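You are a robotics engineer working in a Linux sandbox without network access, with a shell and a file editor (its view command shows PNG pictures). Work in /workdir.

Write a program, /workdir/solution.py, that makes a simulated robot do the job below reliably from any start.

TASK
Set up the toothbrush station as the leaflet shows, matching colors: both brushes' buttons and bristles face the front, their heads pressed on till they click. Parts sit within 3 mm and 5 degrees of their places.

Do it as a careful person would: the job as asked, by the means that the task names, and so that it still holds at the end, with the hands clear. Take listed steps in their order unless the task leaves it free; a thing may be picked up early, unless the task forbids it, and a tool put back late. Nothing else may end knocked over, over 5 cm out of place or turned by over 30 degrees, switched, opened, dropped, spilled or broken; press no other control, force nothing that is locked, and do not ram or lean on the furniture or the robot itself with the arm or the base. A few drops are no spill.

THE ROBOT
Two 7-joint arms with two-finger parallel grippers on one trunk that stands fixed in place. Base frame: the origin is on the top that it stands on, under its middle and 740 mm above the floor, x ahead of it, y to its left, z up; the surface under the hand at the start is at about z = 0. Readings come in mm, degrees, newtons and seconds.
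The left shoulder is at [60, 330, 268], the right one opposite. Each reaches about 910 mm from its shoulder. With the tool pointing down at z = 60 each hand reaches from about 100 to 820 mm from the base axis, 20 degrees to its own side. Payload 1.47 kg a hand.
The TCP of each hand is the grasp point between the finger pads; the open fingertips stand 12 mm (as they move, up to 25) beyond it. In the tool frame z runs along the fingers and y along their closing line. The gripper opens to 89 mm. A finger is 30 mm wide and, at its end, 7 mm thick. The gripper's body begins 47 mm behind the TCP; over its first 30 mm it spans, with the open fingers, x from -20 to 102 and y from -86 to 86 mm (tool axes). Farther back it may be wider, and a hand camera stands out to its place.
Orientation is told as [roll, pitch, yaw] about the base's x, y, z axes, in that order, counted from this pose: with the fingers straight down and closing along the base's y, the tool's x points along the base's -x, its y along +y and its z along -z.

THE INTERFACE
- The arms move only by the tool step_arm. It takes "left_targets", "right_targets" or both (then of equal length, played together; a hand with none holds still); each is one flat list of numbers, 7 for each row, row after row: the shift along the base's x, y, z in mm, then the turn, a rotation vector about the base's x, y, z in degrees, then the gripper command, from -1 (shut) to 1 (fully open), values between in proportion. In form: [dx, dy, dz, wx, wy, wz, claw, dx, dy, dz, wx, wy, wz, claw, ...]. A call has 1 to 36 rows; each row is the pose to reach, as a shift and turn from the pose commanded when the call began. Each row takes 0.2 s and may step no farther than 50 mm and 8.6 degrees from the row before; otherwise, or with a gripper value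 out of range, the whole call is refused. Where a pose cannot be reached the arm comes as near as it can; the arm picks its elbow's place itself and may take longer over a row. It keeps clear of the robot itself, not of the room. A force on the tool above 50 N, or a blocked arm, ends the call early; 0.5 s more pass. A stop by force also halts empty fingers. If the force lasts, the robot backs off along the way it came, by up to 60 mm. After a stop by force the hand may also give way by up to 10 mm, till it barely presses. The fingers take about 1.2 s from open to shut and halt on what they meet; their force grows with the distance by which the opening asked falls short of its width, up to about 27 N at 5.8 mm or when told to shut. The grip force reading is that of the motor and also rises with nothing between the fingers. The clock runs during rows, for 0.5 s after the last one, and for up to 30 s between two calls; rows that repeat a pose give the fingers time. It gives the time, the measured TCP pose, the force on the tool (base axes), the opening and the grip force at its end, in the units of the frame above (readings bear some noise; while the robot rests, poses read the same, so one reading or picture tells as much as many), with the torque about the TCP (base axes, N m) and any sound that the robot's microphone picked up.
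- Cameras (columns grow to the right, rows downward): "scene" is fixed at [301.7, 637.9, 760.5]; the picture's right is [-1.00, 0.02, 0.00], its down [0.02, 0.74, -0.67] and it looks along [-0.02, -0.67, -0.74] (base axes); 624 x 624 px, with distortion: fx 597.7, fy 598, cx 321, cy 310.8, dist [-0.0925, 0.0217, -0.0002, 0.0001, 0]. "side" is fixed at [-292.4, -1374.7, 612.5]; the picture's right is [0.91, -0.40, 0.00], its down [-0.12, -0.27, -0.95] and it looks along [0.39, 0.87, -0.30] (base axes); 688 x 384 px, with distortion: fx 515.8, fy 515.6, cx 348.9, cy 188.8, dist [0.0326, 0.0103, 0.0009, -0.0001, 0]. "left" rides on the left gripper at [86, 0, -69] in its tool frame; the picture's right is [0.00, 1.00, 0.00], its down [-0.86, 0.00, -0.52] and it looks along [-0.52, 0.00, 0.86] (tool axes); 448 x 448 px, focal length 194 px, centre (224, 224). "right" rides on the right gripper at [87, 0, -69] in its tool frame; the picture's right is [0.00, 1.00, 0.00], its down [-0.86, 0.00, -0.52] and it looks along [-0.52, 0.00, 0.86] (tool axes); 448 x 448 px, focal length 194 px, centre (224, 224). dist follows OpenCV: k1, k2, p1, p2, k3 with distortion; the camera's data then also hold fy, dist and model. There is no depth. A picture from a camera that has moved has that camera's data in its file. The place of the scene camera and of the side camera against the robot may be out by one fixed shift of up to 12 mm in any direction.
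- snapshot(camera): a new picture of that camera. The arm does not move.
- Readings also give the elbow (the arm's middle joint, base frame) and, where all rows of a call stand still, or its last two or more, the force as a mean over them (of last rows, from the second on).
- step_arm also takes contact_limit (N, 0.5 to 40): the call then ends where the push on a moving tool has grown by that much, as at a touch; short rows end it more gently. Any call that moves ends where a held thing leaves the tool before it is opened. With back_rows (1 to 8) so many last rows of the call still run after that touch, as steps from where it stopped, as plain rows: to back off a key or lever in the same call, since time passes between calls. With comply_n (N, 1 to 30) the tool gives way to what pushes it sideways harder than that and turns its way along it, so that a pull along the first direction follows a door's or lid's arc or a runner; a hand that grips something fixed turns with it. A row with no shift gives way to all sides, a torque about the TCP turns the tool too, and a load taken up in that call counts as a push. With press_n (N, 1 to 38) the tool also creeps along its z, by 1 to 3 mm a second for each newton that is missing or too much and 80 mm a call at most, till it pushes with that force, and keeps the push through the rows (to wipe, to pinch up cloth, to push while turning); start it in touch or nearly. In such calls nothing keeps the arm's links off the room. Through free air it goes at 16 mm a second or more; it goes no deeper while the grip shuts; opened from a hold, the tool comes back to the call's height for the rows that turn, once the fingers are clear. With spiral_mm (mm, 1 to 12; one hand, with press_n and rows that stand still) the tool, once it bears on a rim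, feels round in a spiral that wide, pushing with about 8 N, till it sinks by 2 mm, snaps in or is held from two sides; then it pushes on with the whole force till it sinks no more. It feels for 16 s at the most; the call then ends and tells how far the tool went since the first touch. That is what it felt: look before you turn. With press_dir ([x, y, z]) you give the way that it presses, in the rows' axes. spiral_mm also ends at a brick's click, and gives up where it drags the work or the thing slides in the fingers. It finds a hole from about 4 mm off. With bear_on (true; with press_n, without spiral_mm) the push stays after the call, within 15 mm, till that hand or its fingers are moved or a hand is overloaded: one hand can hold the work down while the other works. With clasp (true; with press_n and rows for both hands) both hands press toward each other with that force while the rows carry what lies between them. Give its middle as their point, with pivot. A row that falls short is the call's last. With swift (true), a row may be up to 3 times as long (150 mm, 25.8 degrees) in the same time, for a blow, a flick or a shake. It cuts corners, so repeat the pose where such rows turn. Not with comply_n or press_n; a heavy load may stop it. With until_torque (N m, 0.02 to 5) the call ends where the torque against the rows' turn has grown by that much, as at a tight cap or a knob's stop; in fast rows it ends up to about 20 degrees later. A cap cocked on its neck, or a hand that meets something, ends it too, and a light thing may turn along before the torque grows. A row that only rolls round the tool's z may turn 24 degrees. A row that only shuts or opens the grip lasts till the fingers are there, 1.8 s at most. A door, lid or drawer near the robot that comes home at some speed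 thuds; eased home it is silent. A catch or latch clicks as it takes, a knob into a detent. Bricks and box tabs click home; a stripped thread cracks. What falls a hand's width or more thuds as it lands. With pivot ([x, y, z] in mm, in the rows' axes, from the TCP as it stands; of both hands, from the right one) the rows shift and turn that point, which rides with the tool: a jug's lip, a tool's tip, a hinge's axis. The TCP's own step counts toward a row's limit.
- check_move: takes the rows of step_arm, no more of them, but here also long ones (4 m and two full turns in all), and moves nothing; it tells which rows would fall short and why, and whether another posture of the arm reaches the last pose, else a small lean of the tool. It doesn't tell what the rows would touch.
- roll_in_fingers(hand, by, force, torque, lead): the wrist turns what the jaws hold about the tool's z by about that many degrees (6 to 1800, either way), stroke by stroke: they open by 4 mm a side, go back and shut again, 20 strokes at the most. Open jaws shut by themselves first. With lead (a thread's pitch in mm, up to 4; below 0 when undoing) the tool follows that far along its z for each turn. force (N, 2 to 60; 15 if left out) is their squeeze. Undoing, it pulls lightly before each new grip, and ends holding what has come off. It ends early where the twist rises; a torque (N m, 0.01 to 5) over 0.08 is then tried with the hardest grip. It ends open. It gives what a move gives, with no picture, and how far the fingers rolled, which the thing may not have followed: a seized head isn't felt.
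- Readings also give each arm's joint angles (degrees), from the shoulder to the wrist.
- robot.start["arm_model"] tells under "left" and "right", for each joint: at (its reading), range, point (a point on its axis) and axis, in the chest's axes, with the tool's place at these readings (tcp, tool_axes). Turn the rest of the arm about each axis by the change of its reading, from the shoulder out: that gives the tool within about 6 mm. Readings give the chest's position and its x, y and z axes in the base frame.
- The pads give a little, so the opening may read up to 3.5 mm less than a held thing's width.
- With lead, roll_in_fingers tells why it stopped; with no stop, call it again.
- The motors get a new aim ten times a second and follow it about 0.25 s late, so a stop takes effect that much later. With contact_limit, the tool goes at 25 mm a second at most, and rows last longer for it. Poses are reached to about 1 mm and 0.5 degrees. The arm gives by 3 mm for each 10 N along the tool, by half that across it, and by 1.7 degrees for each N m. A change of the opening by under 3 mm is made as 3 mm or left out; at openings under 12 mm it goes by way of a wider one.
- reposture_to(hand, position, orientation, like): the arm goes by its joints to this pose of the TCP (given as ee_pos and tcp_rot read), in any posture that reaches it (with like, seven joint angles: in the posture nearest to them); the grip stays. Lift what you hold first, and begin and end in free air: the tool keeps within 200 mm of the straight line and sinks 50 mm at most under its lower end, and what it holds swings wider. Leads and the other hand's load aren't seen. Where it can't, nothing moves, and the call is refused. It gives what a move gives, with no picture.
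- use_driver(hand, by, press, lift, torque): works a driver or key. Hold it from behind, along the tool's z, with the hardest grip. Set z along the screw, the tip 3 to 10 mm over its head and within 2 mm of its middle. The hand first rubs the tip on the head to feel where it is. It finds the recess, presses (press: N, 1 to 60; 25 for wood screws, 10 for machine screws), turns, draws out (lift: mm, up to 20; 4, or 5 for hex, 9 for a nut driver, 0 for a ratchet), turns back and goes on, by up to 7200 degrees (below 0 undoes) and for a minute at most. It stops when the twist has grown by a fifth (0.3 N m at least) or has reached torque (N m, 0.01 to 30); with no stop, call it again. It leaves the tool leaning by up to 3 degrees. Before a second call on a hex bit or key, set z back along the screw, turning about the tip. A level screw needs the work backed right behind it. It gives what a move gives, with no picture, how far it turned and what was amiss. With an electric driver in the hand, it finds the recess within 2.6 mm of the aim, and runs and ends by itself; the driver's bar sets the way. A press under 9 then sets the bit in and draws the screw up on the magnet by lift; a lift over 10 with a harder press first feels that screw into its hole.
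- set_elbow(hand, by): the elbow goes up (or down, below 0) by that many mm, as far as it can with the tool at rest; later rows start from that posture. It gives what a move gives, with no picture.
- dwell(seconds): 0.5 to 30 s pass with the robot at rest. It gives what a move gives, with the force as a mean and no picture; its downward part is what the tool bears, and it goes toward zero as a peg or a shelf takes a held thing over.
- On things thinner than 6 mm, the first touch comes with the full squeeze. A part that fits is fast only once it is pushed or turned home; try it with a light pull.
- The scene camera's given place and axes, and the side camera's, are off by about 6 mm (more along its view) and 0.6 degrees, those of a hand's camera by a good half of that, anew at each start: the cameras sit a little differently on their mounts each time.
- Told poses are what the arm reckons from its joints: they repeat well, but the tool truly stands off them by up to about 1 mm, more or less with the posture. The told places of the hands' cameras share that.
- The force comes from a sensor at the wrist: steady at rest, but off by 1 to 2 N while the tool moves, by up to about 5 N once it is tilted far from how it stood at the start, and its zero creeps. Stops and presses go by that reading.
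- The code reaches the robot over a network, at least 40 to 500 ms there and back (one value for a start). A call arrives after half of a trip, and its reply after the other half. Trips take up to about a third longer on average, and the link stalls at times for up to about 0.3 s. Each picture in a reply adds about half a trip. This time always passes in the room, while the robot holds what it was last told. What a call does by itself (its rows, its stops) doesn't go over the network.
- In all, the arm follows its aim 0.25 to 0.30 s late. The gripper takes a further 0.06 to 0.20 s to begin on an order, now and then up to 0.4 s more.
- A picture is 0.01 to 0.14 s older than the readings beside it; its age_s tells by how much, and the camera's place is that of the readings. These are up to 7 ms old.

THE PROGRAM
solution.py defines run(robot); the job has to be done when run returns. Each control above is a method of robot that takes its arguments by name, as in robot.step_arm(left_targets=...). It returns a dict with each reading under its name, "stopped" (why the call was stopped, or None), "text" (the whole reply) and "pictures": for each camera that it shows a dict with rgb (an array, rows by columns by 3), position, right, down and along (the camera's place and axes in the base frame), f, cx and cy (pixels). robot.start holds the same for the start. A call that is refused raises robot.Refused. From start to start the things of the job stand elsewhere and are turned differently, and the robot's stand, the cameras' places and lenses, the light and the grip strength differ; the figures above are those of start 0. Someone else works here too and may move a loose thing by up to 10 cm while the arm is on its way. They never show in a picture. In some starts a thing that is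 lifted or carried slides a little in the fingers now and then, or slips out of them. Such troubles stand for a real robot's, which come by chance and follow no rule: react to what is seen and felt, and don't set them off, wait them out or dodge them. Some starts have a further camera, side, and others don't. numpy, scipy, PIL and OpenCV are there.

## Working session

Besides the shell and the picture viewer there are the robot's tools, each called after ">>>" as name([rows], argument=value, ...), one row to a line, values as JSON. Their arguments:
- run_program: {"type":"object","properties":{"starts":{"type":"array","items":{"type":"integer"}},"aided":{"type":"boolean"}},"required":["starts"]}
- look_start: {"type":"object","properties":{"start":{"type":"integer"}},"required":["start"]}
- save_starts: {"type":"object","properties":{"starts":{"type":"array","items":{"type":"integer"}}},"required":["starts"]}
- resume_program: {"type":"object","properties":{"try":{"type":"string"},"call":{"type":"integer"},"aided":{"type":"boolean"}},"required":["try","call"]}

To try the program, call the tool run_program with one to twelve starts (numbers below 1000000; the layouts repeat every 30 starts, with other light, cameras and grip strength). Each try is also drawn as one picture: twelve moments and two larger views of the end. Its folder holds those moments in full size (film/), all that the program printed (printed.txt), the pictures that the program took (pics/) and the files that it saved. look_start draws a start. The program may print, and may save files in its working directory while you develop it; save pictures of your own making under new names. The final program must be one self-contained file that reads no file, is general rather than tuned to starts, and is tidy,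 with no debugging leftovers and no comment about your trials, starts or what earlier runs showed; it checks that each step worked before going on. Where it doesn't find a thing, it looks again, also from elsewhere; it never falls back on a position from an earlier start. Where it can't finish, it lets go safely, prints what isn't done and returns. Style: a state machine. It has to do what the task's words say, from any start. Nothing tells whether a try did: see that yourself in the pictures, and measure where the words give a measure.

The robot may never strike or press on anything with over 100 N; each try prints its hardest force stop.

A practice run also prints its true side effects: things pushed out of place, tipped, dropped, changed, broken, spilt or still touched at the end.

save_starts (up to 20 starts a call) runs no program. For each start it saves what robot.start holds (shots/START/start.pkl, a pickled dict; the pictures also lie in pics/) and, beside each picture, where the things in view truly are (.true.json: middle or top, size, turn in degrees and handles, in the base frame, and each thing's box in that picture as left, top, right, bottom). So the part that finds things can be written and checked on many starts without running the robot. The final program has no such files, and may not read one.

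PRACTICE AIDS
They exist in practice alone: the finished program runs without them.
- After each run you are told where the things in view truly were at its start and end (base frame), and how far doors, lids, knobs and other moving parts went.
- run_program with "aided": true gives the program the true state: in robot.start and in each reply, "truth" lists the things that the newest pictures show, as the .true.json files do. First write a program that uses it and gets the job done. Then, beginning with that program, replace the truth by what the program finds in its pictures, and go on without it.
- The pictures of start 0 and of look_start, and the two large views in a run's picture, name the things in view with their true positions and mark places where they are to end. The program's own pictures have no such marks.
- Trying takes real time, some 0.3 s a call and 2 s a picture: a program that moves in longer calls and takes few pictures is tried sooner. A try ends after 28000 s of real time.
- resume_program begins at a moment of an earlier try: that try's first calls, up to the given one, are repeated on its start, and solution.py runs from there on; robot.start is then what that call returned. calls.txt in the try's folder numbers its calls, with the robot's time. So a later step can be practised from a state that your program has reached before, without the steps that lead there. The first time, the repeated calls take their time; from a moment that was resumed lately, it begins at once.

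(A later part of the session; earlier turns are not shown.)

```bash
cd /workdir; cat src/c_sight.py
```

```text
# ---------------------------------------------------------------------- pictures

# Each material's log brightness, log red/green and log blue/green, counted from the board's.
# The first ten are told apart by their tint; the rest count as white.
COLOURS = {
    "white": (0.1, 0.135, 0.08), "board": (0, 0, 0), "glass": (-0.25, 0.0, 0.06), "lid": (-0.1, 0.05, 0.125),
    "red": (-0.85, 1.05, -0.06), "orange": (-0.5, 0.62, -0.55), "blue": (-0.85, -0.29, 0.6), "pink": (-0.55, 0.69, 0.31),
    "green": (-0.55, -0.36, -0.44), "yellow": (-0.25, 0.28, -0.78),
    "table": (0.25, 0.17, -0.02), "grey": (-0.6, 0.14, 0.14), "black": (-1.8, 0.13, 0.13),
    "steel": (-0.5, 0.15, 0.09), "tube": (-0.2, 0.1, 0.02), "lit": (0.95, 0.135, 0.08), "hidden": (0, 0, 0),
}
SPREADS = (0.05, 0.027, 0.027, 0.03, 0.09, 0.09, 0.1, 0.08, 0.07, 0.08)
MATERIALS = list(COLOURS)
PALETTE = np.array([COLOURS[m] for m in MATERIALS])
TINTS = len(SPREADS)
TINT_OF = np.array([m if m < TINTS else 0 for m in range(len(MATERIALS))])
WHITE, BOARD, GLASS, LID, TUBE, TABLE, HIDDEN = map(MATERIALS.index, "white board glass lid tube table hidden".split())


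def colour_features(rgb):
    log = np.log(np.maximum(rgb, 0) + 10.0)
    return np.stack([log.mean(-1), log[..., 0] - log[..., 1], log[..., 2] - log[..., 1]], -1)


def board_colour(rgb, guess):
    """The tint of the board: the common one nearest to the guess or, with no guess, the greenest common one."""
    features = colour_features(rgb[::3, ::3]).reshape(-1, 3)
    tints = features[(features[:, 0] > 4) & (abs(features[:, 1] - features[:, 2]) < 0.6), 1:]
    tint = guess if guess is not None else np.median(tints[np.argsort(tints.sum(1))[:len(tints) // 8]], 0)
    for _ in range(4):
        near = tints[np.linalg.norm(tints - tint, axis=1) < 0.05]
        if len(near) < 1500:
            break
        tint = near.mean(0)
    return tint


def tint_shares(rgb, balance):
    """For each tint, how likely each pixel shows it. Strong colours may be paler or deeper than listed."""
    from_white = colour_features(rgb)[..., 1:] - (balance + PALETTE[0, 1:]).astype(np.float32)
    red, blue = np.moveaxis(from_white, -1, 0) * np.clip((252 - rgb.min(-1)) / 25, 0, 1)
    likes = []
    for (a, b), spread in zip((PALETTE[:TINTS, 1:] - PALETTE[0, 1:]).tolist(), SPREADS):
        strength = a * a + b * b
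        share = np.clip((red * a + blue * b) / strength, 0.45, 1.4) if strength > 0.1 else 1
        miss = ((red - share * a) ** 2 + (blue - share * b) ** 2) / spread ** 2
        likes.append(np.square(np.square(np.square(1 / (1 + miss / 12)))) * (0.2 if strength > 0.1 else 1))
    shares = np.array(likes) / (sum(likes) + 1e-4)
    shares[[GLASS, LID]] = shares[GLASS] + shares[LID] + 0.35 * shares[WHITE]
    shares[GLASS] += 0.25 * shares[BOARD]
    return shares


class Camera:
    """What is learnt about a hand's camera: how it truly sits on its mount, and its colour cast."""

    def __init__(self):
        self.mount, self.balance = np.zeros(6), None


class View:
    """A picture from a hand's camera, taken with the tool at a known pose."""

    def __init__(self, camera, picture, tool, hands):
        self.camera, self.tool, self.hands = camera, tool, hands
        self.rgb = picture["rgb"].astype(np.float32)
        self.size = np.array(self.rgb.shape[1::-1])
        self.focal, self.centre = float(picture["f"]), np.array([picture["cx"], picture["cy"]]) - 0.5
        self.told = pose(picture["position"])
        self.told[:3, :3] = Rotation.from_matrix(
            np.array([picture["right"], picture["down"], picture["along"]]).T).as_matrix()
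        self.sway = np.zeros(4)
        self.balance = camera.balance = board_colour(self.rgb, camera.balance)

    @property
    def pose(self):
        return self.told @ pose(self.camera.mount[:3] + self.sway[:3], self.camera.mount[3:])

    @cached_property
    def tints(self):
        return tint_shares(cv2.GaussianBlur(self.rgb, (0, 0), 0.7), self.balance)

    def frame_of(self, thing):
        """The frame in which a thing's pose is kept."""
        return self.tool if thing.holder else SAME

    def pixels(self, local):
        return self.centre + self.focal * local[..., :2] / np.maximum(local[..., 2:], 1)

    def colours(self, pixels):
        flat = pixels.reshape(len(pixels), -1, 2).astype(np.float32)
        found = cv2.remap(self.rgb, flat[..., 0], flat[..., 1], cv2.INTER_CUBIC, borderMode=cv2.BORDER_REPLICATE)
        return found.reshape(*pixels.shape[:-1], 3)

    def cast(self, pixels, things):
        """What should show at these pixels: its distance, its material and its solid's id."""
        rays = unit(np.hstack([(pixels - self.centre) / self.focal, np.ones((len(pixels), 1))]))
        depth, material, solid_id = np.full(len(rays), np.inf), np.full(len(rays), TABLE), np.zeros(len(rays), int)
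        eye = self.pose
        for solids, place in self.hands + [(t.solids, self.frame_of(t) @ t.pose) for t in things]:
            local = inverse(place) @ eye
            turned = rays @ local[:3, :3].T
            for solid in solids:
                found = solid.hit(local[:3, 3], turned)
                nearer = found < depth
                depth[nearer], material[nearer], solid_id[nearer] = (
                    found[nearer], MATERIALS.index(solid.material), id(solid))
        return depth, material, solid_id


# ---------------------------------------------------------------------- fitting outlines to edges

# The visible edge samples of a thing in a view: the points, how a shift of each moves it across its edge
# (camera axes), its miss in pixels, its length, its clearness, the step in brightness and the outward side.
Edges = namedtuple("Edges", "points slopes miss length clear step outward")


def expected_edges(view, thing, things):
    """The samples of a thing's outline that should show, with the change of colour across each."""
    place = inverse(view.pose) @ view.frame_of(thing) @ thing.pose
    eye = inverse(place)[:3, 3]
    chosen = [(s, s.outline(eye)) for s in thing.solids]
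    points = apply(place, np.vstack([s.points[shows] for s, shows in chosen]))
    spans = np.vstack([s.spans[shows] for s, shows in chosen]) @ place[:3, :3].T
    owner = np.concatenate([np.full(shows.sum(), id(s)) for s, shows in chosen])
    at, along = view.pixels(points), view.pixels(points + spans / 2) - view.pixels(points - spans / 2)
    keep = (at > 5).all(1) & (at < view.size - 6).all(1) & (points[:, 2] > 20) & (np.hypot(*along.T) > 0.2)
    points, owner, at, along = points[keep], owner[keep], at[keep], along[keep]
    across = unit(along[:, ::-1] * (-1, 1))
    depth, material, solid = (column.reshape(4, -1) for column in view.cast(
        np.vstack([at + across * step for step in (-0.4, 0.4, -1.6, 1.6)]), things))
    own = solid[:2] == owner
    keep = own.any(0) & (own | (depth[:2] > np.linalg.norm(points, axis=1) - 2.5)).all(0)
    keep &= (material[:2] == material[2:]).all(0) & (material != HIDDEN).all(0)
    keep &= (material[0] != material[1]) & (own | (material[:2] != GLASS)).all(0)
    change, outward = PALETTE[material[1]] - PALETTE[material[0]], 1.0 * own[0] - own[1]
    return points[keep], at[keep], along[keep], change[keep], outward[keep]


def find_edges(view, thing, things, reach):
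    """Looks for each expected edge within reach pixels of where it should be."""
    points, at, along, change, outward = expected_edges(view, thing, things)
    if not len(points):
        return None
    length, along = np.minimum(np.hypot(*along.T), 3), unit(along)
    across, rows = along[:, ::-1] * (-1, 1), np.arange(len(at))
    steps = np.arange(-reach - 1, reach + 1.01, 0.25)
    lines = at[:, None] + steps[:, None] * across[:, None]
    profile = np.mean([view.colours(lines + side * along[:, None]) for side in (-0.8, 0, 0.8)], 0)
    features = colour_features(profile)
    rise = features[:, 8:] - features[:, :-8]
    tint = change[:, 1:] / np.maximum(np.linalg.norm(change[:, 1:], axis=1), 0.08)[:, None]
    score = (rise[..., 1:] * tint[:, None]).sum(-1) + np.where(
        abs(change[:, :1]) > 0.65, 0.5 * rise[..., 0] * np.sign(change[:, :1]), 0.2 * abs(rise[..., 0]))
    best = (score * np.exp(-0.5 * (steps[4:-4] / reach) ** 2)).argmax(1)
    level = (profile * unit(profile[rows, best + 8] - profile[rows, best])[:, None]).sum(-1)
    steep, miss = np.maximum(level[:, 4:] - level[:, :-4], 0) ** 2 + 1e-9, steps[4:-4][best]
    for _ in range(4):
        weight = steep * np.exp(-0.5 * (steps[2:-2] - miss[:, None]) ** 2)
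        miss = (weight * steps[2:-2]).sum(1) / weight.sum(1)
    slopes = np.column_stack([across, -(across * points[:, :2]).sum(1) / points[:, 2]]) * view.focal / points[:, 2:]
    clear = np.clip((score[rows, best] - 0.02) / 0.06, 0, 1)
    return Edges(points, slopes, miss, length, clear, np.tanh(2 * rise[rows, best, 0]), outward)


# How far a pose may be off, as shifts along and turns about the axes of the frame that it is kept in.
LEVEL = (10, 10, 0.5, 0.2, 0.2, 20)
ANYHOW = (10, 10, 4, 10, 10, 20)
MOUNT = (4, 4, 6, 0.4, 0.4, 0.4)
# A view may be off by a shift in mm; bright patches and whole things may look larger by some pixels.
SWAY = (0.5, 0.5, 0.5, 0.3)
SWELL = 0.25

Match = namedtuple("Match", "share length")


def edge_rates(view, thing, edges, part, unknowns):
    """How each edge sample moves with the unknowns of a fit."""
    eye = inverse(view.frame_of(thing)) @ view.pose
    slopes, arms = edges.slopes @ eye[:3, :3].T, apply(eye, edges.points) - apply(thing.pose, thing.pivot)
    rates = np.zeros((len(slopes), unknowns))
    rates[:, part[thing]] = np.column_stack([slopes, np.radians(np.cross(arms, slopes)), edges.outward])
    rates[:, part[view]] = np.column_stack([-edges.slopes, edges.step])
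    if view.camera in part:
        rates[:, part[view.camera]] = -np.hstack([edges.slopes, np.radians(np.cross(edges.points, edges.slopes))])
    return rates


def firmness_of(thing, sigmas):
    """How firmly a fit keeps to a pose. A faced thing may spin about its own axis as about the frame's z."""
    axis = np.r_[0, 0, 0, thing.pose[:3, 2], 0]
    firmness = np.linalg.inv(np.diag(np.square(sigmas)) + np.outer(axis, axis) * sigmas[5] ** 2)
    return firmness if thing.faced else firmness + 100 * np.outer(axis, axis)


def fit(doubts, views, things, cameras=(), reaches=(5, 3, 1.5)):
    """Shifts the things in doubts, and the mounts of these cameras, till the outlines lie on the edges.

    Gives for each thing the share of its outline that was found, and that outline's length in pixels.
    """
    before = {thing: thing.pose for thing in doubts}
    sigmas = {thing: (*doubt, SWELL) for thing, doubt in doubts.items()}
    sigmas |= {camera: MOUNT for camera in cameras} | {view: SWAY for view in views}
    ends = np.cumsum([len(sigma) for sigma in sigmas.values()])
    part = {key: slice(end - len(sigma), end) for (key, sigma), end in zip(sigmas.items(), ends)}
    firmness = 1 / np.concatenate(list(sigmas.values())) ** 2
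    for reach in reaches:
        seen = [(view, thing, find_edges(view, thing, things, reach)) for view in views for thing in doubts]
        seen = [(thing, edges, edge_rates(view, thing, edges, part, ends[-1]), edges.miss - view.sway[3] * edges.step)
                for view, thing, edges in seen if edges]
        drift = [np.r_[apply(t.pose, t.pivot) - apply(before[t], t.pivot), turn_between(before[t], t.pose), 0] for t in doubts]
        tether, change = np.diag(firmness), np.zeros(ends[-1])
        for thing in doubts:
            tether[part[thing], part[thing]] = firmness_of(thing, sigmas[thing])
        homeward = -tether @ np.concatenate(drift + [c.mount for c in cameras] + [v.sway for v in views])
        for width in reach * np.array([0.8, 0.5, 0.35, 0.35]):
            stiffness, pull = tether.copy(), homeward.copy()
            for _, edges, rates, miss in seen:
                weight = edges.length * edges.clear / (1 + ((miss - rates @ change) / width) ** 2) ** 2
                stiffness += rates.T @ (rates * weight[:, None])
                pull += rates.T @ (weight * miss)
            change = np.linalg.solve(stiffness, pull)
        for thing in doubts:
            place, step = apply(thing.pose, thing.pivot), change[part[thing]]
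            thing.pose = pose(place + step[:3], step[3:6]) @ pose(-place) @ thing.pose
        for camera in cameras:
            camera.mount = camera.mount + change[part[camera]]
        for view in views:
            view.sway = view.sway + change[part[view]]
    tally = {thing: np.zeros(2) for thing in doubts}
    for thing, edges, rates, miss in seen:
        tally[thing] += (edges.length * edges.clear) @ (abs(miss - rates @ change) < 0.9), edges.length.sum()
    return {thing: Match(found / (length + 10), length) for thing, (found, length) in tally.items()}


# ---------------------------------------------------------------------- searching by colour

class Evidence:
    """Says how well poses of a thing agree with the colours in some views, beside the things known already."""
    STRIDE = 3

    def __init__(self, views, known):
        self.views, self.layers = views, []
        for view in views:
            columns, rows = (np.arange(1, n + 2, self.STRIDE) for n in view.size)
            grid = np.stack(np.meshgrid(columns, rows), -1)
            depth, material, _ = (a.reshape(grid.shape[:2]) for a in view.cast(grid.reshape(-1, 2), known))
            self.layers.append((depth.astype(np.float32), np.where(material == HIDDEN, -1, TINT_OF[material])))

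    def at(self, index, local, tint, cap=0.1):
        """From -1 to 1 for points in a view's camera frame: whether their pixels have this tint.

        It is no more than cap where what lies behind may have that tint too.
        """
        view, (depth, backdrop) = self.views[index], self.layers[index]
        x, y, z = local
        scale = np.float32(view.focal) / np.maximum(z, 1)
        u, v = (x * scale + np.float32(view.centre[0] + 0.5)), (y * scale + np.float32(view.centre[1] + 0.5))
        shows = (z > 20) & (u > 0) & (v > 0) & (u < view.size[0]) & (v < view.size[1])
        u, v = (u * shows).astype(np.int32), (v * shows).astype(np.int32)
        cell = v // self.STRIDE * depth.shape[1] + u // self.STRIDE
        shows &= (depth.take(cell) + 12) ** 2 > x * x + y * y + z * z
        value, behind = 2 * view.tints.take((tint * view.size[1] + v) * view.size[0] + u) - 1, backdrop.take(cell)
        shows &= (behind != GLASS) & (behind != LID) | (tint <= LID)
        return np.where((behind == tint) | (behind < 0), np.minimum(value, cap), value) * shows, shows

    def of_points(self, points, tint):
        return sum(self.at(index, apply(inverse(view.pose), points).T, tint)[0] for index, view in enumerate(self.views))

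    def of_poses(self, thing, poses, of_mark=False):
        """For each pose, the summed evidence of the thing's probes and how many of them show."""
        points, normals, tints = thing.probes(of_mark)
        total = count = 0
        for index, view in enumerate(self.views):
            places = (inverse(view.pose) @ view.frame_of(thing) @ poses).astype(np.float32)
            turns, shifts = places[:, :3, :3], places[:, :3, 3]
            local = (turns.transpose(1, 0, 2).reshape(-1, 3) @ points.T).reshape(3, len(poses), -1) + shifts.T[..., None]
            toward = -np.einsum("nij,ni->nj", turns, shifts) @ normals.T - (points * normals).sum(1)
            facing = np.maximum(toward / np.linalg.norm(local, axis=0) - 0.3, 0) / len(points) if of_mark else toward > 0
            value, shows = self.at(index, local, tints, 1 if of_mark else 0.1)
            total, count = total + (value * facing).sum(1), count + (shows * facing).sum(1)
        return total, count

    def agreement(self, thing):
        total, count = self.of_poses(thing, thing.pose[None])
        return float(total[0] / (count[0] + 15))

    def climb(self, thing, spread, rounds=5):
        """Moves a thing to the best pose nearby; it may shift, and turn about its pivot, by about spread."""
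        random, mean, spread = np.random.default_rng(0), np.zeros(6), np.array(spread, float)
        about = apply(thing.pose, thing.pivot)
        for _ in range(rounds):
            tries = mean + spread * random.standard_normal((240, 6))
            tries[0] = mean
            poses = np.tile(SAME, (len(tries), 1, 1))
            poses[:, :3, :3] = Rotation.from_rotvec(tries[:, 3:], degrees=True).as_matrix()
            poses[:, :3, 3] = tries[:, :3] + about - poses[:, :3, :3] @ about
            best = tries[np.argsort(-self.of_poses(thing, poses @ thing.pose)[0])[:24]]
            mean, spread = best.mean(0), 0.8 * best.std(0) + 0.2 * spread
        thing.pose = pose(mean[:3] + about, mean[3:]) @ pose(-about) @ thing.pose

    def face(self, thing, gain=0):
        """Spins a thing about its own axis to where its mark shows best, if that is better by this gain."""
        poses = thing.pose @ np.array([spin(Z, angle) for angle in range(0, 360, 6)])
        scores = self.of_poses(thing, poses, of_mark=True)[0]
        scores = (2 * scores + np.roll(scores, 1) + np.roll(scores, -1)) / 4
        if scores.max() > scores[0] + gain:
            thing.pose = poses[scores.argmax()]

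    def right_end(self, thing):
        """Turns a lying timer end over end if its sand shows at the other end."""
        poses = thing.pose, thing.pose @ pose(2 * thing.middle) @ spin(Y, 180)
        warmth = 0
        for view in self.views:
            pixels = view.pixels(apply(inverse(view.pose), [apply(place, thing.sand) for place in poses]))
            if (view.cast(pixels, [thing])[1] == TUBE).all() and ((pixels > 0) & (pixels < view.size)).all():
                warmth += np.diff(colour_features(view.colours(pixels)) @ (0, 1, -1))[0]
        thing.pose = poses[int(warmth > 0)]

    def improved(self, thing, guess):
        """The best pose near a guess."""
        thing.pose, grain = guess, thing.grain
        self.climb(thing, (grain, grain, 0, 0, 0, 8 * thing.faced) if lean(guess) < 1 else (grain, grain, 4, 10, 10, 10))
        if thing.mark:
            self.face(thing)
        return thing.pose

    def line_guesses(self, thing, area, floor, count):
        """The level poses at which a thing's lit faces best match the lines that the views show at their height."""
        points, spans = np.vstack([s.points for s in thing.lit]), np.vstack([s.spans for s in thing.lit])
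        axes = [np.arange(low - 50, high + 50, 2.0) for low, high in zip(*area)]
        plane = np.stack(np.meshgrid(*axes, [floor + points[:, 2].mean()]), -1)[:, :, 0]
        lines = 0
        for view in self.views:
            local = apply(inverse(view.pose), plane)
            pixels = view.pixels(local)
            light = colour_features(view.colours(pixels))[..., 0]
            rise = cv2.Sobel(light, -1, 1, 0) + 1j * cv2.Sobel(light, -1, 0, 1)
            shows = (local[..., 2] > 20) & (pixels > 2).all(-1) & (pixels < view.size - 3).all(-1)
            lines = lines - shows * rise ** 2 / (abs(rise) ** 2 + 0.3)
        lines = [cv2.GaussianBlur(part.astype(np.float32), (0, 0), 1.5) for part in (lines.real, lines.imag)]
        scores = []
        for yaw in range(0, 360, 5):
            cells = np.round(apply(spin(Z, yaw), points - thing.middle)[:, :2] / 2).astype(int) + 40
            stencil = np.zeros((81, 81), np.complex64)
            np.add.at(stencil, tuple(cells.T[::-1]), (apply(spin(Z, yaw), unit(spans)) @ (1, 1j, 0)) ** 2)
            scores.append(cv2.filter2D(lines[0], -1, stencil.real) + cv2.filter2D(lines[1], -1, stencil.imag))
        scores, found = np.array(scores), []
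        for _ in range(count):
            turn, row, column = np.unravel_index(scores.argmax(), scores.shape)
            found.append(pose((*plane[row, column, :2], floor), Z * 5 * turn) @ pose(-thing.middle * (1, 1, 0)))
            scores[np.arange(turn - 6, turn + 7) % 72, max(row - 8, 0):row + 9, max(column - 8, 0):column + 9] = -np.inf
        return found

    def colour_guesses(self, thing, area, floor, tilt, count):
        """The likeliest distinct poses of a thing that rests within an area, each with its score."""
        turns = resting_turns(thing, tilt)
        height = floor + np.median(turns[:, 2, :3] @ thing.key.middle + turns[:, 2, 3])
        grid = np.stack(np.meshgrid(*(np.arange(low, high, thing.grain) for low, high in zip(*area)), [height]), -1)
        likely = self.of_points(grid.reshape(-1, 3), TINT_OF[MATERIALS.index(thing.key.material)])
        likely, blur = likely.reshape(grid.shape[:2]), thing.key.radius / thing.grain / 3
        likely = cv2.GaussianBlur(likely, (0, 0), blur) - 0.7 * cv2.GaussianBlur(likely, (0, 0), 4 * blur)
        peaks = np.flatnonzero(likely == cv2.dilate(likely, np.ones((5, 5))))
        peaks = peaks[np.argsort(-likely.ravel()[peaks])[:10 if len(turns) < 50 else 4]]
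        around = np.array([(i, j, 0) for i in (-1, 0, 1) for j in (-1, 0, 1)]) * thing.grain
        places = (grid.reshape(-1, 3)[peaks, None] + around).reshape(-1, 3) * (1, 1, 0) + floor * Z
        poses = np.repeat(turns[None], len(places), 0)
        poses[..., :3, 3] += places[:, None]
        poses = poses.reshape(-1, 4, 4)
        scores, found = self.of_poses(thing, poses)[0], []
        marks = poses[:, :3, :3] @ thing.corners[::len(thing.corners) // 7].T + poses[:, :3, 3:]
        for _ in range(count):
            best = scores.argmax()
            found.append((scores[best], poses[best]))
            scores = np.where(np.linalg.norm(marks - marks[best], axis=1).mean(1) < 4 * thing.grain, -np.inf, scores)
        return found


def resting_turns(thing, tilt):
    """Ways for a thing to rest on z = 0 at this tilt, with its key solid over the origin."""
    if tilt in (0, 180):
        turns = [spin(Z, yaw) @ spin(Y, tilt) for yaw in range(0, 360, 15 if thing.faced else 360)]
    else:
        turns = [spin(Z, way) @ spin(Y, tilt) @ spin(Z, yaw)
                 for way in range(0, 360, 15) for yaw in range(0, 360, 90 if thing.faced else 360)]
    for turn in turns:
        turn[:3, 3] = *-apply(turn, thing.key.middle)[:2], -apply(turn, thing.corners)[:, 2].min()
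    return np.array(turns)
```

```bash
cd /workdir; cat src/d_scene.py
```

```text
# ---------------------------------------------------------------------- where things are

# How far a held part may be off in the tool frame: as it was gripped, and after sliding between the pads.
GRIPPED = (1, 0.3, 0.7, 0.7, 2.5, 3)
SLID = (4, 0.3, 6, 0.7, 8, 5)
# How far the base, and a part that stands in its seat, may be from where they were seen last.
STEADY = (0.7, 0.7, 0.4, 0.05, 0.05, 0.2)
SEATED = (2, 2, 0.5, 1, 1, 4)

# How far a part is from its seat: short of it along the way in, beside that way, leaning and spun.
Offset = namedtuple("Offset", "short beside lean spun")


def square(centre, half):
    return centre[:2] - half, centre[:2] + half


class Scene:
    """The board, the base and the parts, each with its pose once it has been found."""

    def __init__(self):
        self.board, self.base = make_board(), make_base()
        self.parts = make_parts(self.base)
        self.last_seen, self.walls, self.pegs = {}, [], []

    def known(self, *but):
        return [t for t in (self.board, self.base, *self.parts) if t.pose is not None and t not in but]

    def missing(self):
        """The things to be looked for, the largest first."""
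        return sorted((t for t in (self.base, *self.parts) if t.pose is None), key=lambda t: (bool(t.seat), -t.key.radius))

    def floor(self, point):
        """The height of what a thing at this place stands on."""
        if self.base.pose is not None and (abs(apply(inverse(self.base.pose), point)[:2]) < (50, 130)).all():
            return self.base.pose[2, 3] + BASE_TOP
        return BOARD_TOP * (abs(apply(inverse(self.board.pose), point)[:2]) < BOARD_HALF).all()

    def seat_pose(self, part):
        """Where a part belongs, facing the base's front."""
        return pose(apply(part.seat.on.pose, part.seat.at)) @ pose(-self.base.pose[:3, 3]) @ self.base.pose

    def offset(self, part, place):
        local = inverse(self.seat_pose(part)) @ place
        short = -local[:3, 3] @ part.seat.way
        return Offset(short, np.linalg.norm(local[:3, 3] + short * part.seat.way), lean(local),
                      abs(lean_and_yaw(local)[1]) * part.faced)

    def is_engaged(self, part):
        """Whether a part has begun to enter its seat."""
        if part.seat.on.pose is None or self.base.pose is None:
            return False
        off = self.offset(part, part.pose)
        return -4 < off.short < part.seat.length - 2 and off.beside < 5 and off.lean < 7

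    def stage_pose(self, part):
        """Where a part that slides in is first laid on the board, before its slot."""
        return self.seat_pose(part) @ pose(-part.seat.way * part.seat.hover - Z * part.seat.at[2])

    def is_staged(self, part):
        if not part.slides or self.base.pose is None:
            return False
        return distance(part.pose, self.stage_pose(part)) < 9 and angle_between(part.pose, self.stage_pose(part)) < 6

    def is_in_place(self, part, slack=0.0):
        if not self.is_engaged(part) or part.clicks and not part.clicked:
            return False
        off = self.offset(part, part.pose)
        return max(abs(off.short), off.beside) < 3 + slack and max(off.lean, off.spun) < 3.5 + slack + 3 * part.clicks

    def is_bare(self, part):
        """Whether a part is not under the cover."""
        covers = [t for t in self.known(part) if t.key.material == "lid"]
        return all(np.linalg.norm((cover.centre - part.centre)[:2]) > 25 for cover in covers)

    def forget(self, thing):
        """Drops a thing's pose. Parts that are seated keep theirs, and follow once the base is found again."""
        self.last_seen[thing] = thing.pose
        thing.pose, thing.holder, thing.placed, thing.pivot = None, None, False, thing.middle

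    def carry_along(self, before):
        """Moves the seated parts as the base has moved from this pose."""
        for part in self.parts:
            if part.placed:
                part.pose = self.base.pose @ inverse(before) @ part.pose

    def find_board(self, views):
        self.board.pose, evidence = pose((350, 0, BOARD_TOP)), Evidence(views, [])
        for spread in (90, 40):
            evidence.climb(self.board, (spread, spread, 0, 0, 0, spread / 20), 6)
        if fit({self.board: LEVEL}, views, [self.board], reaches=(12, 8, 5, 3))[self.board].share < 0.15:
            self.board.pose = None

    def calibrate(self, views, things, reaches):
        """Fits the cameras' mounts together with these things."""
        cameras = list({view.camera: None for view in views})
        doubts = {thing: LEVEL if lean(thing.pose) < 1 else ANYHOW for thing in things}
        fit(doubts, views, self.known(), cameras, reaches)
        self.refine(self.board, views, LEVEL, (6, 3))
        self.walls = make_walls(self.board)

    def refine(self, thing, views, doubt, reaches=(5, 3, 1.5)):
        """Fits one thing and says how well it matches, leaving the views as they were."""
        sways = [view.sway for view in views]
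        match = fit({thing: doubt}, views, self.known(), reaches=reaches)[thing]
        for view, sway in zip(views, sways):
            view.sway = sway
        return match

    def settle(self, thing, views, floor):
        """Fits a guess at a thing's pose and gives its match. What nearly stands is taken to stand."""
        if thing is not self.base and (len(views) > 2 or lean(thing.pose) > 1 or thing.lit):
            match = self.refine(thing, views, ANYHOW, (6, 4, 3, 2))
            rise = np.radians(lean(thing.pose)) * np.ptp(thing.corners[:, :2], axis=0).max()
            if rise > 3.5 or abs(thing.pose[2, 3] - floor) > 5:
                return match
            thing.pose = pose((*thing.centre[:2], floor), Z * lean_and_yaw(thing.pose)[1]) @ pose(-thing.middle * (1, 1, 0))
        return self.refine(thing, views, LEVEL, (6, 3, 1.5))

    def guesses(self, thing, evidence, area):
        """Batches of guesses at a thing's pose, each with its floor: standing first, then in every way it can rest."""
        top = BOARD_TOP + BASE_TOP
        rests = [[(STANDING, 0)], [(BOARD_TOP, 90), (BOARD_TOP, 180), (0, 0), (0, 90), (top, 0), (top, 90)]]
        if thing.lit:
            yield [(STANDING, guess) for guess in evidence.line_guesses(thing, area, STANDING, 3)]
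        for ways in rests if thing.seat else rests[:1]:
            found = [(score, floor, guess) for floor, tilt in ways
                     for score, guess in evidence.colour_guesses(thing, area, floor, tilt, 2)]
            if thing.seat and thing.seat.on.pose is not None and self.base.pose is not None:
                seat = self.seat_pose(thing)
                found.append((evidence.of_poses(thing, seat[None])[0][0], seat[2, 3], seat))
            found.sort(key=lambda guess: -guess[0])
            yield [(floor, evidence.improved(thing, guess)) for _, floor, guess in found[:len(ways) // 2 + 2]]

    def locate(self, thing, views, area):
        """Looks for a thing in an area, and says whether it was found."""
        evidence, best, found = Evidence(views, self.known(thing)), 0.75, None
        for batch in self.guesses(thing, evidence, area):
            for floor, thing.pose in batch:
                match = self.settle(thing, views, floor)
                score = match.share + evidence.agreement(thing)
                if match.share > 0.42 and match.length > 40 and score > best:
                    best, found = score, thing.pose
            if best > 0.9:
                break
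        thing.pose = found
        if found is None:
            return False
        if thing.sand is not None and lean(found) > 120:
            thing.pose = found @ pose(2 * thing.middle) @ spin(Y, 180)
        elif thing.sand is not None and lean(found) > 60:
            evidence.right_end(thing)
        if not thing.faced:
            tilt, way = lean(thing.pose), np.degrees(np.arctan2(thing.pose[1, 2], thing.pose[0, 2]))
            thing.pose = pose(thing.pose[:3, 3]) @ spin(Z, way * (tilt > 1)) @ spin(Y, tilt)
        if thing.seat:
            thing.placed = self.is_in_place(thing, 1.5)
        elif thing in self.last_seen:
            self.carry_along(self.last_seen[thing])
        return True

    def relocate(self, thing, view):
        """Looks for a thing that has left its place, nearby in the same view."""
        self.forget(thing)
        return self.locate(thing, [view], square(self.last_seen[thing][:3, 3], 140))

    def confirm(self, thing, view, doubt):
        """Measures a thing afresh; False if the view doesn't show it where it is thought to be.

        A mark near the axis tells little of a small spin, so such a spin is believed only in part.
        """
        before, evidence = thing.pose, Evidence([view], self.known(thing))
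        if thing.mark:
            self.refine(thing, [view], doubt, (7, 4))
            evidence.face(thing, 0.06)
        if self.refine(thing, [view], doubt, (7, 4, 2.5, 1.5)).share < 0.4 or evidence.agreement(thing) < -0.25:
            thing.pose = before
            return False
        if thing.mark:
            spun, noise = lean_and_yaw(inverse(before) @ thing.pose)[1], 40 / thing.mark.middle[0]
            thing.pose = thing.pose @ spin(Z, -spun * noise ** 2 / (spun ** 2 + noise ** 2))
        return True

    def notice_moves(self, view, *but):
        """Looks anew for each thing that the view shows to have left its place; says whether there was one."""
        evidence, gone = Evidence([view], self.known()), []
        for thing in self.known(self.board, *but):
            total, count = evidence.of_poses(thing, thing.pose[None])
            if not thing.holder and count[0] > 25 and total[0] < -0.6 * count[0]:
                gone.append(thing)
        for thing in gone:
            self.relocate(thing, view)
        return bool(gone)

    def follow_base(self, view):
        """Follows a small shift of the base; False if it has left its place, and is then looked for anew."""
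        before = self.base.pose
        match = self.refine(self.base, [view], LEVEL, (6, 3, 1.5))
        shifted = max(distance(before, self.base.pose) / 1.8, angle_between(before, self.base.pose) / 0.8) > 1
        if match.length > 400 and match.share > 0.6 and shifted:
            self.carry_along(before)
            return True
        self.base.pose = before
        if match.length < 150 or match.share > 0.6:
            return True
        seems_gone = Evidence([view], self.known(self.base)).agreement(self.base) < -0.2
        if not self.relocate(self.base, view) and not seems_gone:
            self.base.pose = before
        return self.base.pose is not None and distance(before, self.base.pose) < 5

    def measure_held(self, part, hold, view):
        """Measures how a part sits in the fingers, against its seat; False if the view doesn't show it there."""
        gripped, evidence = part.pose, Evidence([view], self.known(part))
        best, start, doubt, twist = 0, gripped, None, np.r_[np.ones(5), 0.03 if hold.flat else 1]
        for spread, handicap in ((None, 0), ((4, 0, 6, 0, 6, 5), 0.1), ((10, 0, 14, 0, 30, 10), 0.2)):
            part.pose, trial = gripped, twist * (SLID if spread else GRIPPED)
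            if spread:
                evidence.climb(part, twist * spread, 6)
            match = self.refine(part, [view], trial, (4, 2.5, 1.5))
            score = match.share + 0.5 * evidence.agreement(part) - handicap
            if match.share > 0.35 and score > best:
                best, start, doubt = score, part.pose if spread else gripped, trial
        part.pose = start
        if best:
            self.fit_against_seat(part, doubt, view)
        return best > 0

    def fit_against_seat(self, part, doubt, view):
        """Fits a held part and its seat together. The base keeps its pose: what it seems to be off is the hand's."""
        before = self.base.pose
        fit({part: doubt, part.seat.on: SEATED, self.base: STEADY}, [view], self.known(), reaches=(4, 2.5, 1.5))
        back, self.base.pose = before @ inverse(self.base.pose), before
        part.pose = inverse(view.tool) @ back @ view.tool @ part.pose
        if part.clicks:
            part.seat.on.pose = back @ part.seat.on.pose
```

```bash
cd /workdir; cat src/e_arms.py src/f_plan.py
```

```text
# ---------------------------------------------------------------------- the arms

WIDE_OPEN = 88.8
ROWS_A_CALL = 36


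class Halted(Exception):
    """A move through free air ended before its goal."""


def rows_through(start, path, stride):
    """Poses along a path, no farther apart than one row may go."""
    rows = []
    for goal in path:
        count = int(np.ceil(max(distance(start, goal) / stride, angle_between(start, goal) / 8, 1)))
        rows += [blend(start, goal, (i + 1) / count) for i in range(count)]
        start = goal
    return rows


class Arm:
    """One arm with its gripper and camera. It keeps track of the pose that is commanded: its aim."""

    def __init__(self, robot, readings, name, side):
        self.robot, self.readings, self.name, self.side = robot, readings, name, side
        self.shoulder = np.add(readings["chest position"], readings["arm_model"][name]["point"][1])
        self.camera = Camera()
        self.aim, self.opening = self.tool, self.gap

    @property
    def tool(self):
        roll, pitch, yaw = self.readings[self.name + "_tcp_rot"]
        return tool_pose(self.readings[self.name + "_ee_pos"], yaw, pitch, roll)

    @property
    def gap(self):
        return self.readings[self.name + "_finger_gap"]

    def posture(self, tool):
        """For a tool pose: its tip, its yaw without wrapping, how far the wrist is wound, and the arm's stretch."""
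        tip, yaw = lean_and_yaw(tool @ DOWN)
        to_wrist = apply(tool, (0, 0, -246.8)) - self.shoulder
        bearing = np.degrees(np.arctan2(to_wrist[1], to_wrist[0]))
        winding = nearest_turn(self.side * (yaw - bearing), 165)
        across = to_wrist - tool[:3, 2] * (to_wrist @ tool[:3, 2])
        return tip, bearing + self.side * winding, winding, np.linalg.norm(to_wrist - 76 * unit(across))

    def strain(self, tool):
        """How hard a tool pose is for this arm; inf if it is out of reach."""
        tip, _, winding, stretch = self.posture(tool)
        if not 145 < stretch < 635:
            return np.inf
        return (np.linalg.norm(tip) / 8 + max(0, 12 - winding, winding - 320) / 3
                + max(0, 200 - stretch, stretch - 480) / 15)

    def sweep(self, start, goal, stride, present=False):
        """Poses from start to goal, with the wrist turning the way that its range allows."""
        (tip0, yaw0, winding, _), (tip1, yaw1, _, _) = self.posture(start), self.posture(goal)
        if present:
            wound = self.readings[self.name + "_joint angles"][6] + 180
            yaw0 += self.side * (nearest_turn(winding, wound) - winding)
        count = int(max(distance(start, goal) / stride, np.linalg.norm([*tip1 - tip0, yaw1 - yaw0]) / 7.5)) + 1
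        return [pose(start[:3, 3] * (1 - s) + goal[:3, 3] * s, tip0 * (1 - s) + tip1 * s)
                @ spin(Z, yaw0 * (1 - s) + yaw1 * s) @ DOWN for s in np.linspace(0, 1, count + 1)]

    def targets(self, rows):
        claw = float(np.clip(2 * self.opening / WIDE_OPEN - 1, -1, 1))
        flat = [float(v) for row in rows for v in (*(row - self.aim)[:3, 3], *turn_between(self.aim, row), claw)]
        return {self.name + "_targets": flat}

    def reachable(self, rows):
        """How many of these poses, one after the other, the robot expects to reach."""
        try:
            short = re.search(r"fall short\D*(\d+)", self.robot.check_move(**self.targets(rows))["text"])
        except self.robot.Refused:
            return len(rows) - 1
        return int(short[1]) - 1 if short else len(rows)

    def play(self, rows, **options):
        reply = self.robot.step_arm(**self.targets(rows), **options)
        self.readings.update(reply)
        self.aim = rows[-1]
        return reply

    def move(self, path, stride=45):
        """Goes along a path through free air."""
        rows = rows_through(self.aim, path + path[-1:], stride)
        while rows:
            count = next((i for i, row in enumerate(rows) if i == ROWS_A_CALL or angle_between(self.aim, row) > 165), None)
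            stopped = self.play(rows[:count])["stopped"]
            rows = rows[count:] if count else []
            if stopped or distance(self.aim, self.tool) > 5 or angle_between(self.aim, self.tool) > 4:
                self.aim = self.tool
                raise Halted
        self.take_stock()

    def take_stock(self):
        """With nothing pushing on the tool, it stands where it was sent."""
        self.aim = blend(self.aim, self.tool, np.clip(distance(self.aim, self.tool) / 2, 0.3, 1))

    def push(self, path, limit, stride=4):
        """Feels its way along a short path till the push has grown by limit newtons, and gives the reply."""
        start, goal = [self.aim, *path][-2:]
        way = (goal - start)[:3, 3]
        rows = rows_through(self.aim, path, max(stride, np.linalg.norm(way) / 24))
        reply = self.play(rows[:ROWS_A_CALL], contact_limit=limit)
        if reply["stopped"]:
            on_the_way = blend(start, goal, (self.tool - start)[:3, 3] @ way / max(way @ way, 1e-6))
            self.aim = on_the_way if distance(on_the_way, self.tool) < 3 else self.tool
        elif distance(self.aim, self.tool) > 3 + 0.3 * limit:
            self.aim = self.tool
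        return reply

    def set_opening(self, opening):
        self.opening = opening
        self.play([self.aim])
        if opening:
            self.take_stock()

    def lift_elbow(self):
        height = self.readings[self.name + "_elbow"][2]
        if height < 380:
            try:
                self.readings.update(self.robot.set_elbow(hand=self.name, by=480 - height))
            except self.robot.Refused:
                pass


# ---------------------------------------------------------------------- planning

PITCHES = (0, *(sign * pitch for pitch in (10, 20, 30, 45, 60, 75, 90, 105, 120, 135) for sign in (1, -1)))
STEEPEST = 62
AMPLE = 25.0
CRUISE = 225

# Where a part is to go: its pose there, the way in and the distances of a Seat, a cost and the spins allowed.
Goal = namedtuple("Goal", "pose way length hover cost spins")


class Plan(namedtuple("Plan", "arm part hold grip opening goal spin release")):
    """How an arm takes a part and brings it to a goal.

    The grip is the tool's pose in the part's frame. The fingers are at opening before and at release after.
    A part may be given a spin on the way.
    """

    @property
    def end(self):
        return self.goal.pose @ spin(Z, self.spin) @ self.grip


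class Shape:
    """What moves with a tool: the gripper at some opening and, as a box, a part that it holds."""

    def __init__(self, opening, part=None, held=None, hand=True):
        solids = list(gripper(round(opening))) if hand else []
        if part:
            solids.append(block(*zip(part.low, part.high), "hidden", place=held, step=50))
        self.normals, self.offsets = np.vstack([s.normals for s in solids]), np.concatenate([s.offsets for s in solids])
        self.starts = np.cumsum([0] + [len(s.offsets) for s in solids[:-1]])
        self.points = np.vstack([points for s in solids for points in (s.corners, s.points)])
        self.low, self.high = self.points.min(0) - AMPLE, self.points.max(0) + AMPLE

    def clearance(self, tools, cloud, walls=(), enough=0.0):
        """The least gap, over these tool poses, to a cloud of points and to walls. It gives up below enough."""
        least = AMPLE
        for tool in tools:
            local = apply(inverse(tool), cloud)
            local = local[((local > self.low) & (local < self.high)).all(1)]
            if len(local):
                least = min(least, np.maximum.reduceat(local @ self.normals.T - self.offsets, self.starts, 1).min())
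            points = apply(tool, self.points)
            least = min([least] + [wall.room(points).min() for wall in walls])
            if least < enough:
                break
        return least


bare_hand = lru_cache(None)(Shape)


@lru_cache(None)
def grips(part):
    """Each way to hold a part: the hold, the tool's pose in the part's frame and a cost."""
    return [(hold, pose(hold.at) @ spin(Z, yaw) @ spin(Y, pitch) @ DOWN @ pose(Z * (hold.depth - tip_reach(hold.width))),
             hold.cost + abs(nearest_turn(2 * yaw)) / 40 * part.faced + abs(pitch) / (8 if pitch > 0 else 12))
            for hold in part.holds for yaw in hold.yaws or range(0, 360, 15) for pitch in PITCHES]


def backed(tool, by):
    return tool @ pose(-Z * by)


def raised(tool, by):
    return pose(Z * by) @ tool


def bite(part, grip, opening):
    """How far the fingertips go past the part's nearest point."""
    return tip_reach(opening) - apply(inverse(grip), part.corners)[:, 2].min()


def look_distance(part, grip, opening):
    """From how far back the hand looks at a part before it takes it."""
    return max(75, bite(part, grip, opening) + 45)


def fingerprint(tool):
    return tuple(np.round(tool[:3] * (8, 8, 8, 0.2) + 0.01).flat)


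def crowding(clearance):
    return max(0, 9 - clearance)


class Planner:
    """Chooses grips and paths that keep clear of all that is known."""

    def __init__(self, scene, arms, make_way):
        self.scene, self.arms, self.make_way = scene, arms, make_way
        self.failures, self.out_of_reach = Counter(), set()

    def cloud(self, things):
        clouds = [apply(t.pose, t.cloud()) for t in things if t is not self.scene.board and not t.holder]
        return np.vstack([np.zeros((0, 3)), *clouds, *(peg + Z * z for peg in self.scene.pegs for z in range(0, 15, 3))])

    @cached_property
    def posts(self):
        """The arms' own feet and the mast between them."""
        posts = [lathe([(0, 72), (330, 72)], "hidden", pose(arm.shoulder * (1, 1, 0)), 12) for arm in self.arms]
        return posts + [block((-60, 100), (-45, 45), (0, 130), "hidden", step=500)]

    def shape(self, arm):
        held = next((part for part in self.scene.parts if part.holder is arm), None)
        return Shape(max(arm.gap, arm.opening), held, held and held.pose)

    def clear_above(self, arm, tool):
        """The lowest pose from this one up that the arm reaches and that is well clear of all, or None."""
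        shape, cloud = self.shape(arm), self.cloud(self.scene.known())
        higher = (raised(tool, by) for by in range(0, 200, 20))
        return next((t for t in higher if arm.strain(t) < 20 and shape.clearance([t], cloud, self.scene.walls) > 22), None)

    def route(self, arm, goal, lowest, stride):
        """A path from where the arm is: up, across at the lowest height that is clear, and down to the goal."""
        shape = self.shape(arm)
        cloud, sweep, best = self.cloud(self.scene.known()), arm.sweep(arm.aim, goal, stride, present=True), None
        for height in np.arange(max(lowest, min(arm.aim[2, 3], goal[2, 3])), 460, 15):
            path = [raised(tool, max(0, height - tool[2, 3])) for tool in sweep]
            clearance = shape.clearance(path, cloud, self.scene.walls, best[0] if best else 0)
            if best is None or clearance > best[0]:
                best = clearance if np.isfinite([arm.strain(tool) for tool in path]).all() else min(clearance, 5), path
            if best[0] > 20:
                break
        path = best[1] if best else sweep
        return [path[0], *path, path[-1], goal]

    def seat_goals(self, part):
        seat = part.seat
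        way = self.scene.base.pose[:3, :3] @ seat.way
        spins = [0] if part.faced else range(0, 360, 15)
        return [Goal(raised(self.scene.seat_pose(part), seat.lift), way, seat.length, seat.hover, 0, spins)]

    def stage_goals(self, part):
        return [Goal(self.scene.stage_pose(part), -Z, 0, 20, 0, [0])]

    def free_goals(self, part, near, turn=SAME):
        """Free places on the board to set a part down, turned like this, the nearest first."""
        grid = np.array([(x, y, 0) for x in range(-120, 121, 20) for y in range(-340, 341, 20)])
        spots = apply(self.scene.board.pose, grid)
        lane = apply(self.scene.base.pose, [(x, y, 0) for x in (-90, -130) for y in (-50, 0, 50)])
        taken = np.vstack([self.cloud(self.scene.known(part))[::5], lane])[:, :2]
        room = np.linalg.norm(spots[:, None, :2] - taken, axis=2).min(1) - np.ptp(apply(turn, part.corners)[:, :2], axis=0).max() / 2
        costs = np.where(room > 25, np.maximum(0, 70 - room) / 3 + np.linalg.norm(spots - near, axis=1) / 40, np.inf)
        rest = pose((*-apply(turn, part.middle)[:2], 0.5 - apply(turn, part.corners)[:, 2].min())) @ turn
        goals = []
        while len(goals) < 4 and np.isfinite(costs).any():
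            best = costs.argmin()
            goals.append(Goal(pose(spots[best]) @ rest, -Z, 0, 25, costs[best], [0] if lean(turn) else range(0, 360, 30)))
            costs[np.linalg.norm(spots - spots[best], axis=1) < 70] = np.inf
        return goals

    def lying_goals(self, part, near):
        """Free places to lay a part down with its top toward the robot: from there it is easily stood up."""
        place = part.holder.tool @ part.pose if part.holder else part.pose
        roll = np.degrees(np.arctan2(place[2, 1], -place[2, 0])) * (45 < lean(place) < 135) * part.faced
        return [goal for way in (180, 150, 210) for goal in self.free_goals(part, near, spin(Z, way) @ spin(Y, 90) @ spin(Z, roll))]

    def takings(self, part):
        """Each way for an arm to come at a part as it rests, with a cost."""
        floor = self.scene.floor(part.centre)
        for hold, grip, cost in grips(part):
            tool = part.pose @ grip
            if tool[2, 2] > -np.cos(np.radians(STEEPEST)) or abs(tool[2, 1]) > 0.3:
                continue
            tips = [(x, y * (hold.width / 2 + 14), tip_reach(hold.width)) for x in (-15, 15) for y in (-1, 1)]
            lowest, height = apply(tool, tips)[:, 2].min(), apply(part.pose, hold.at)[2]
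            if lowest < floor + 2.5:
                tool, lowest = raised(tool, floor + 2.5 - lowest), floor + 2.5
            lever = abs(hold.at[2] - part.middle[2]) * np.sin(np.radians(lean(part.pose)))
            if lowest < height - 2:
                for arm in self.arms:
                    total = cost + 0.3 * lever + 30 * abs(tool[2, 1]) + self.failures[part, arm, hold]
                    total += arm.strain(tool) + max(0, -arm.side * tool[1, 3]) / 40
                    total += abs(arm.posture(tool)[1] - arm.posture(arm.aim)[1]) / 200
                    yield total, Plan(arm, part, hold, inverse(part.pose) @ tool, *[None] * 4)

    def openings(self, plan, cloud):
        """The taking with the opening that keeps best clear of all else, if one does."""
        tool, options = plan.part.pose @ plan.grip, []
        for margin, cost in ((16, 0), (9, 3)):
            opening = min(plan.hold.width + margin, WIDE_OPEN)
            way = [backed(tool, by) for by in np.arange(0, look_distance(plan.part, plan.grip, opening), 12)]
            clearance = bare_hand(round(opening)).clearance(way, cloud, enough=2.5)
            if clearance >= 2.5 and self.fits(plan, opening, way):
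                options.append((cost + crowding(clearance), plan._replace(opening=opening)))
        lift = [raised(tool, by) for by in range(0, 200, 20)]
        if options and bare_hand(round(plan.hold.width)).clearance(lift, cloud, enough=2) >= 2:
            yield min(options, key=lambda option: option[0])

    def fits(self, plan, opening, way):
        """Whether the open hand passes the part itself, the walls and the robot's own feet."""
        own = apply(plan.part.pose, plan.part.cloud())
        return bare_hand(round(opening)).clearance(way[:1], own, self.scene.walls + self.posts, 1) >= 1

    def bringings(self, plan, goals):
        """The plan with each goal and each spin that the part may have there, with a cost."""
        part, arm = plan.part, plan.arm
        start = arm.posture(arm.aim if part.holder else part.pose @ plan.grip)[1]
        for goal in goals:
            for angle in goal.spins:
                tool = goal.pose @ spin(Z, angle) @ plan.grip
                if tool[2, 2] < -np.cos(np.radians(STEEPEST)):
                    yaw = arm.posture(tool)[1]
                    facing = abs(nearest_turn(angle if part.faced else yaw)) / 45
                    yield goal.cost + arm.strain(tool) + abs(yaw - start) / 60 + facing, plan._replace(goal=goal, spin=angle)

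    def releases(self, plan, cloud):
        """The plan with the way of letting go that keeps best clear of all else, if one does."""
        goal, width, walls = plan.goal, plan.hold.width, self.scene.walls
        way_in = [pose(-goal.way * out) @ plan.end for out in np.arange(0, goal.hover + 20, 15)]
        way_out = [backed(plan.end, by) for by in range(0, 80, 15)]
        own = apply(inverse(plan.grip), plan.part.cloud())
        own = apply(plan.end, own[abs(own[:, 1]) > width / 2 + 1])
        for margin, cost in ((14, 0), (20, 1), (8, 2)):
            hand = bare_hand(round(width + margin))
            clearance = hand.clearance(way_out, cloud, walls, 1.5)
            if min(clearance, hand.clearance(way_out, own), bare_hand(round(width)).clearance(way_in, cloud, walls)) >= 1.5:
                yield cost + crowding(clearance) / 2, plan._replace(release=min(width + margin, WIDE_OPEN))
                return

    def is_in_reach(self, plan):
        """Asks the robot whether the arm can follow a plan, and remembers the end of it that can't be reached."""
        arm, part, end = plan.arm, plan.part, plan.end
        start = arm.aim if part.holder else part.pose @ plan.grip
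        keys = [(arm, fingerprint(tool)) for tool in (start, end)]
        if self.out_of_reach.intersection(keys):
            return False
        self.make_way(arm)
        hover, fetch = pose(-plan.goal.way * plan.goal.hover) @ end, []
        if not part.holder:
            look = backed(start, look_distance(part, plan.grip, plan.opening))
            above = raised(look, max(0, CRUISE - look[2, 3]))
            fetch = arm.sweep(arm.aim, above, 50, present=True)[5::5] + [above, look, start, raised(start, 100)]
        rows = fetch + arm.sweep(raised(start, 100), raised(hover, 50), 50, bool(part.holder))[5::5] + [hover, end]
        reached = arm.reachable(rows)
        if reached < len(rows):
            self.out_of_reach.add(keys[reached >= len(fetch)])
        return reached == len(rows)

    def plan(self, part, goals, limit, held=None):
        """The best plan that costs no more than limit, or None. With held, that plan's grip is kept."""
        cloud, order, released = self.cloud(self.scene.known(part)), itertools.count(), {}
        queue = [(cost, next(order), 0, plan) for cost, plan in self.takings(part)] if not held else [(0, -1, 1, held)]
        heapq.heapify(queue)
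        self.out_of_reach.clear()
        while queue and queue[0][0] <= limit and len(self.out_of_reach) < 60:
            cost, _, stage, plan = heapq.heappop(queue)
            if stage == 0:
                onward = self.openings(plan, cloud)
            elif stage == 1:
                onward = self.bringings(plan, goals)
            elif stage == 2:
                key = fingerprint(plan.end), plan.hold
                if key not in released:
                    released[key] = [(more, done.release) for more, done in self.releases(plan, cloud)]
                onward = [(more, plan._replace(release=release)) for more, release in released[key]]
            elif self.is_in_reach(plan):
                return plan
            else:
                onward = []
            for more, further in onward:
                heapq.heappush(queue, (cost + more, next(order), stage + 1, further))
        return None

    def in_the_way(self, part):
        """The loose parts that stand near a part or near its way into the seat, the nearest first."""
        seat, box = part.seat, Shape(0, part, SAME, hand=False)
        way_in = [self.scene.seat_pose(part) @ pose(-seat.way * out) for out in np.arange(0, seat.hover + 20, 15)]
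        gaps = {}
        for other in self.scene.known(part, self.scene.board, self.scene.base):
            if not other.placed:
                cloud = self.cloud([other])
                gaps[other] = (box.clearance(way_in, cloud) - AMPLE * 0.6,
                               min(np.linalg.norm(cloud - at, axis=1).min() for at in (part.centre, way_in[0][:3, 3])))
        return ([other for other, (gap, _) in gaps.items() if gap < 0],
                sorted((other for other, (_, gap) in gaps.items() if gap < 90), key=lambda other: gaps[other][1]))

    def next_step(self, part):
        """A plan that seats a part or, failing that, one that makes it easier: it or a neighbour is set elsewhere."""
        blocking, near = self.in_the_way(part)
        ready = not part.slides or self.scene.is_staged(part) or self.scene.is_engaged(part)
        goals = self.seat_goals(part) if ready else self.stage_goals(part)

        def aside(thing):
            return thing, self.free_goals(thing, thing.centre), 120

        def options():
            yield from map(aside, blocking)
            yield part, goals, 30
            if lean(part.pose) > 20:
                yield aside(part)
                yield part, self.lying_goals(part, part.centre), 120
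            yield from map(aside, near)
            yield part, goals, 90
            yield aside(part)

        return next(filter(None, (self.plan(*option) for option in options())), None)
```

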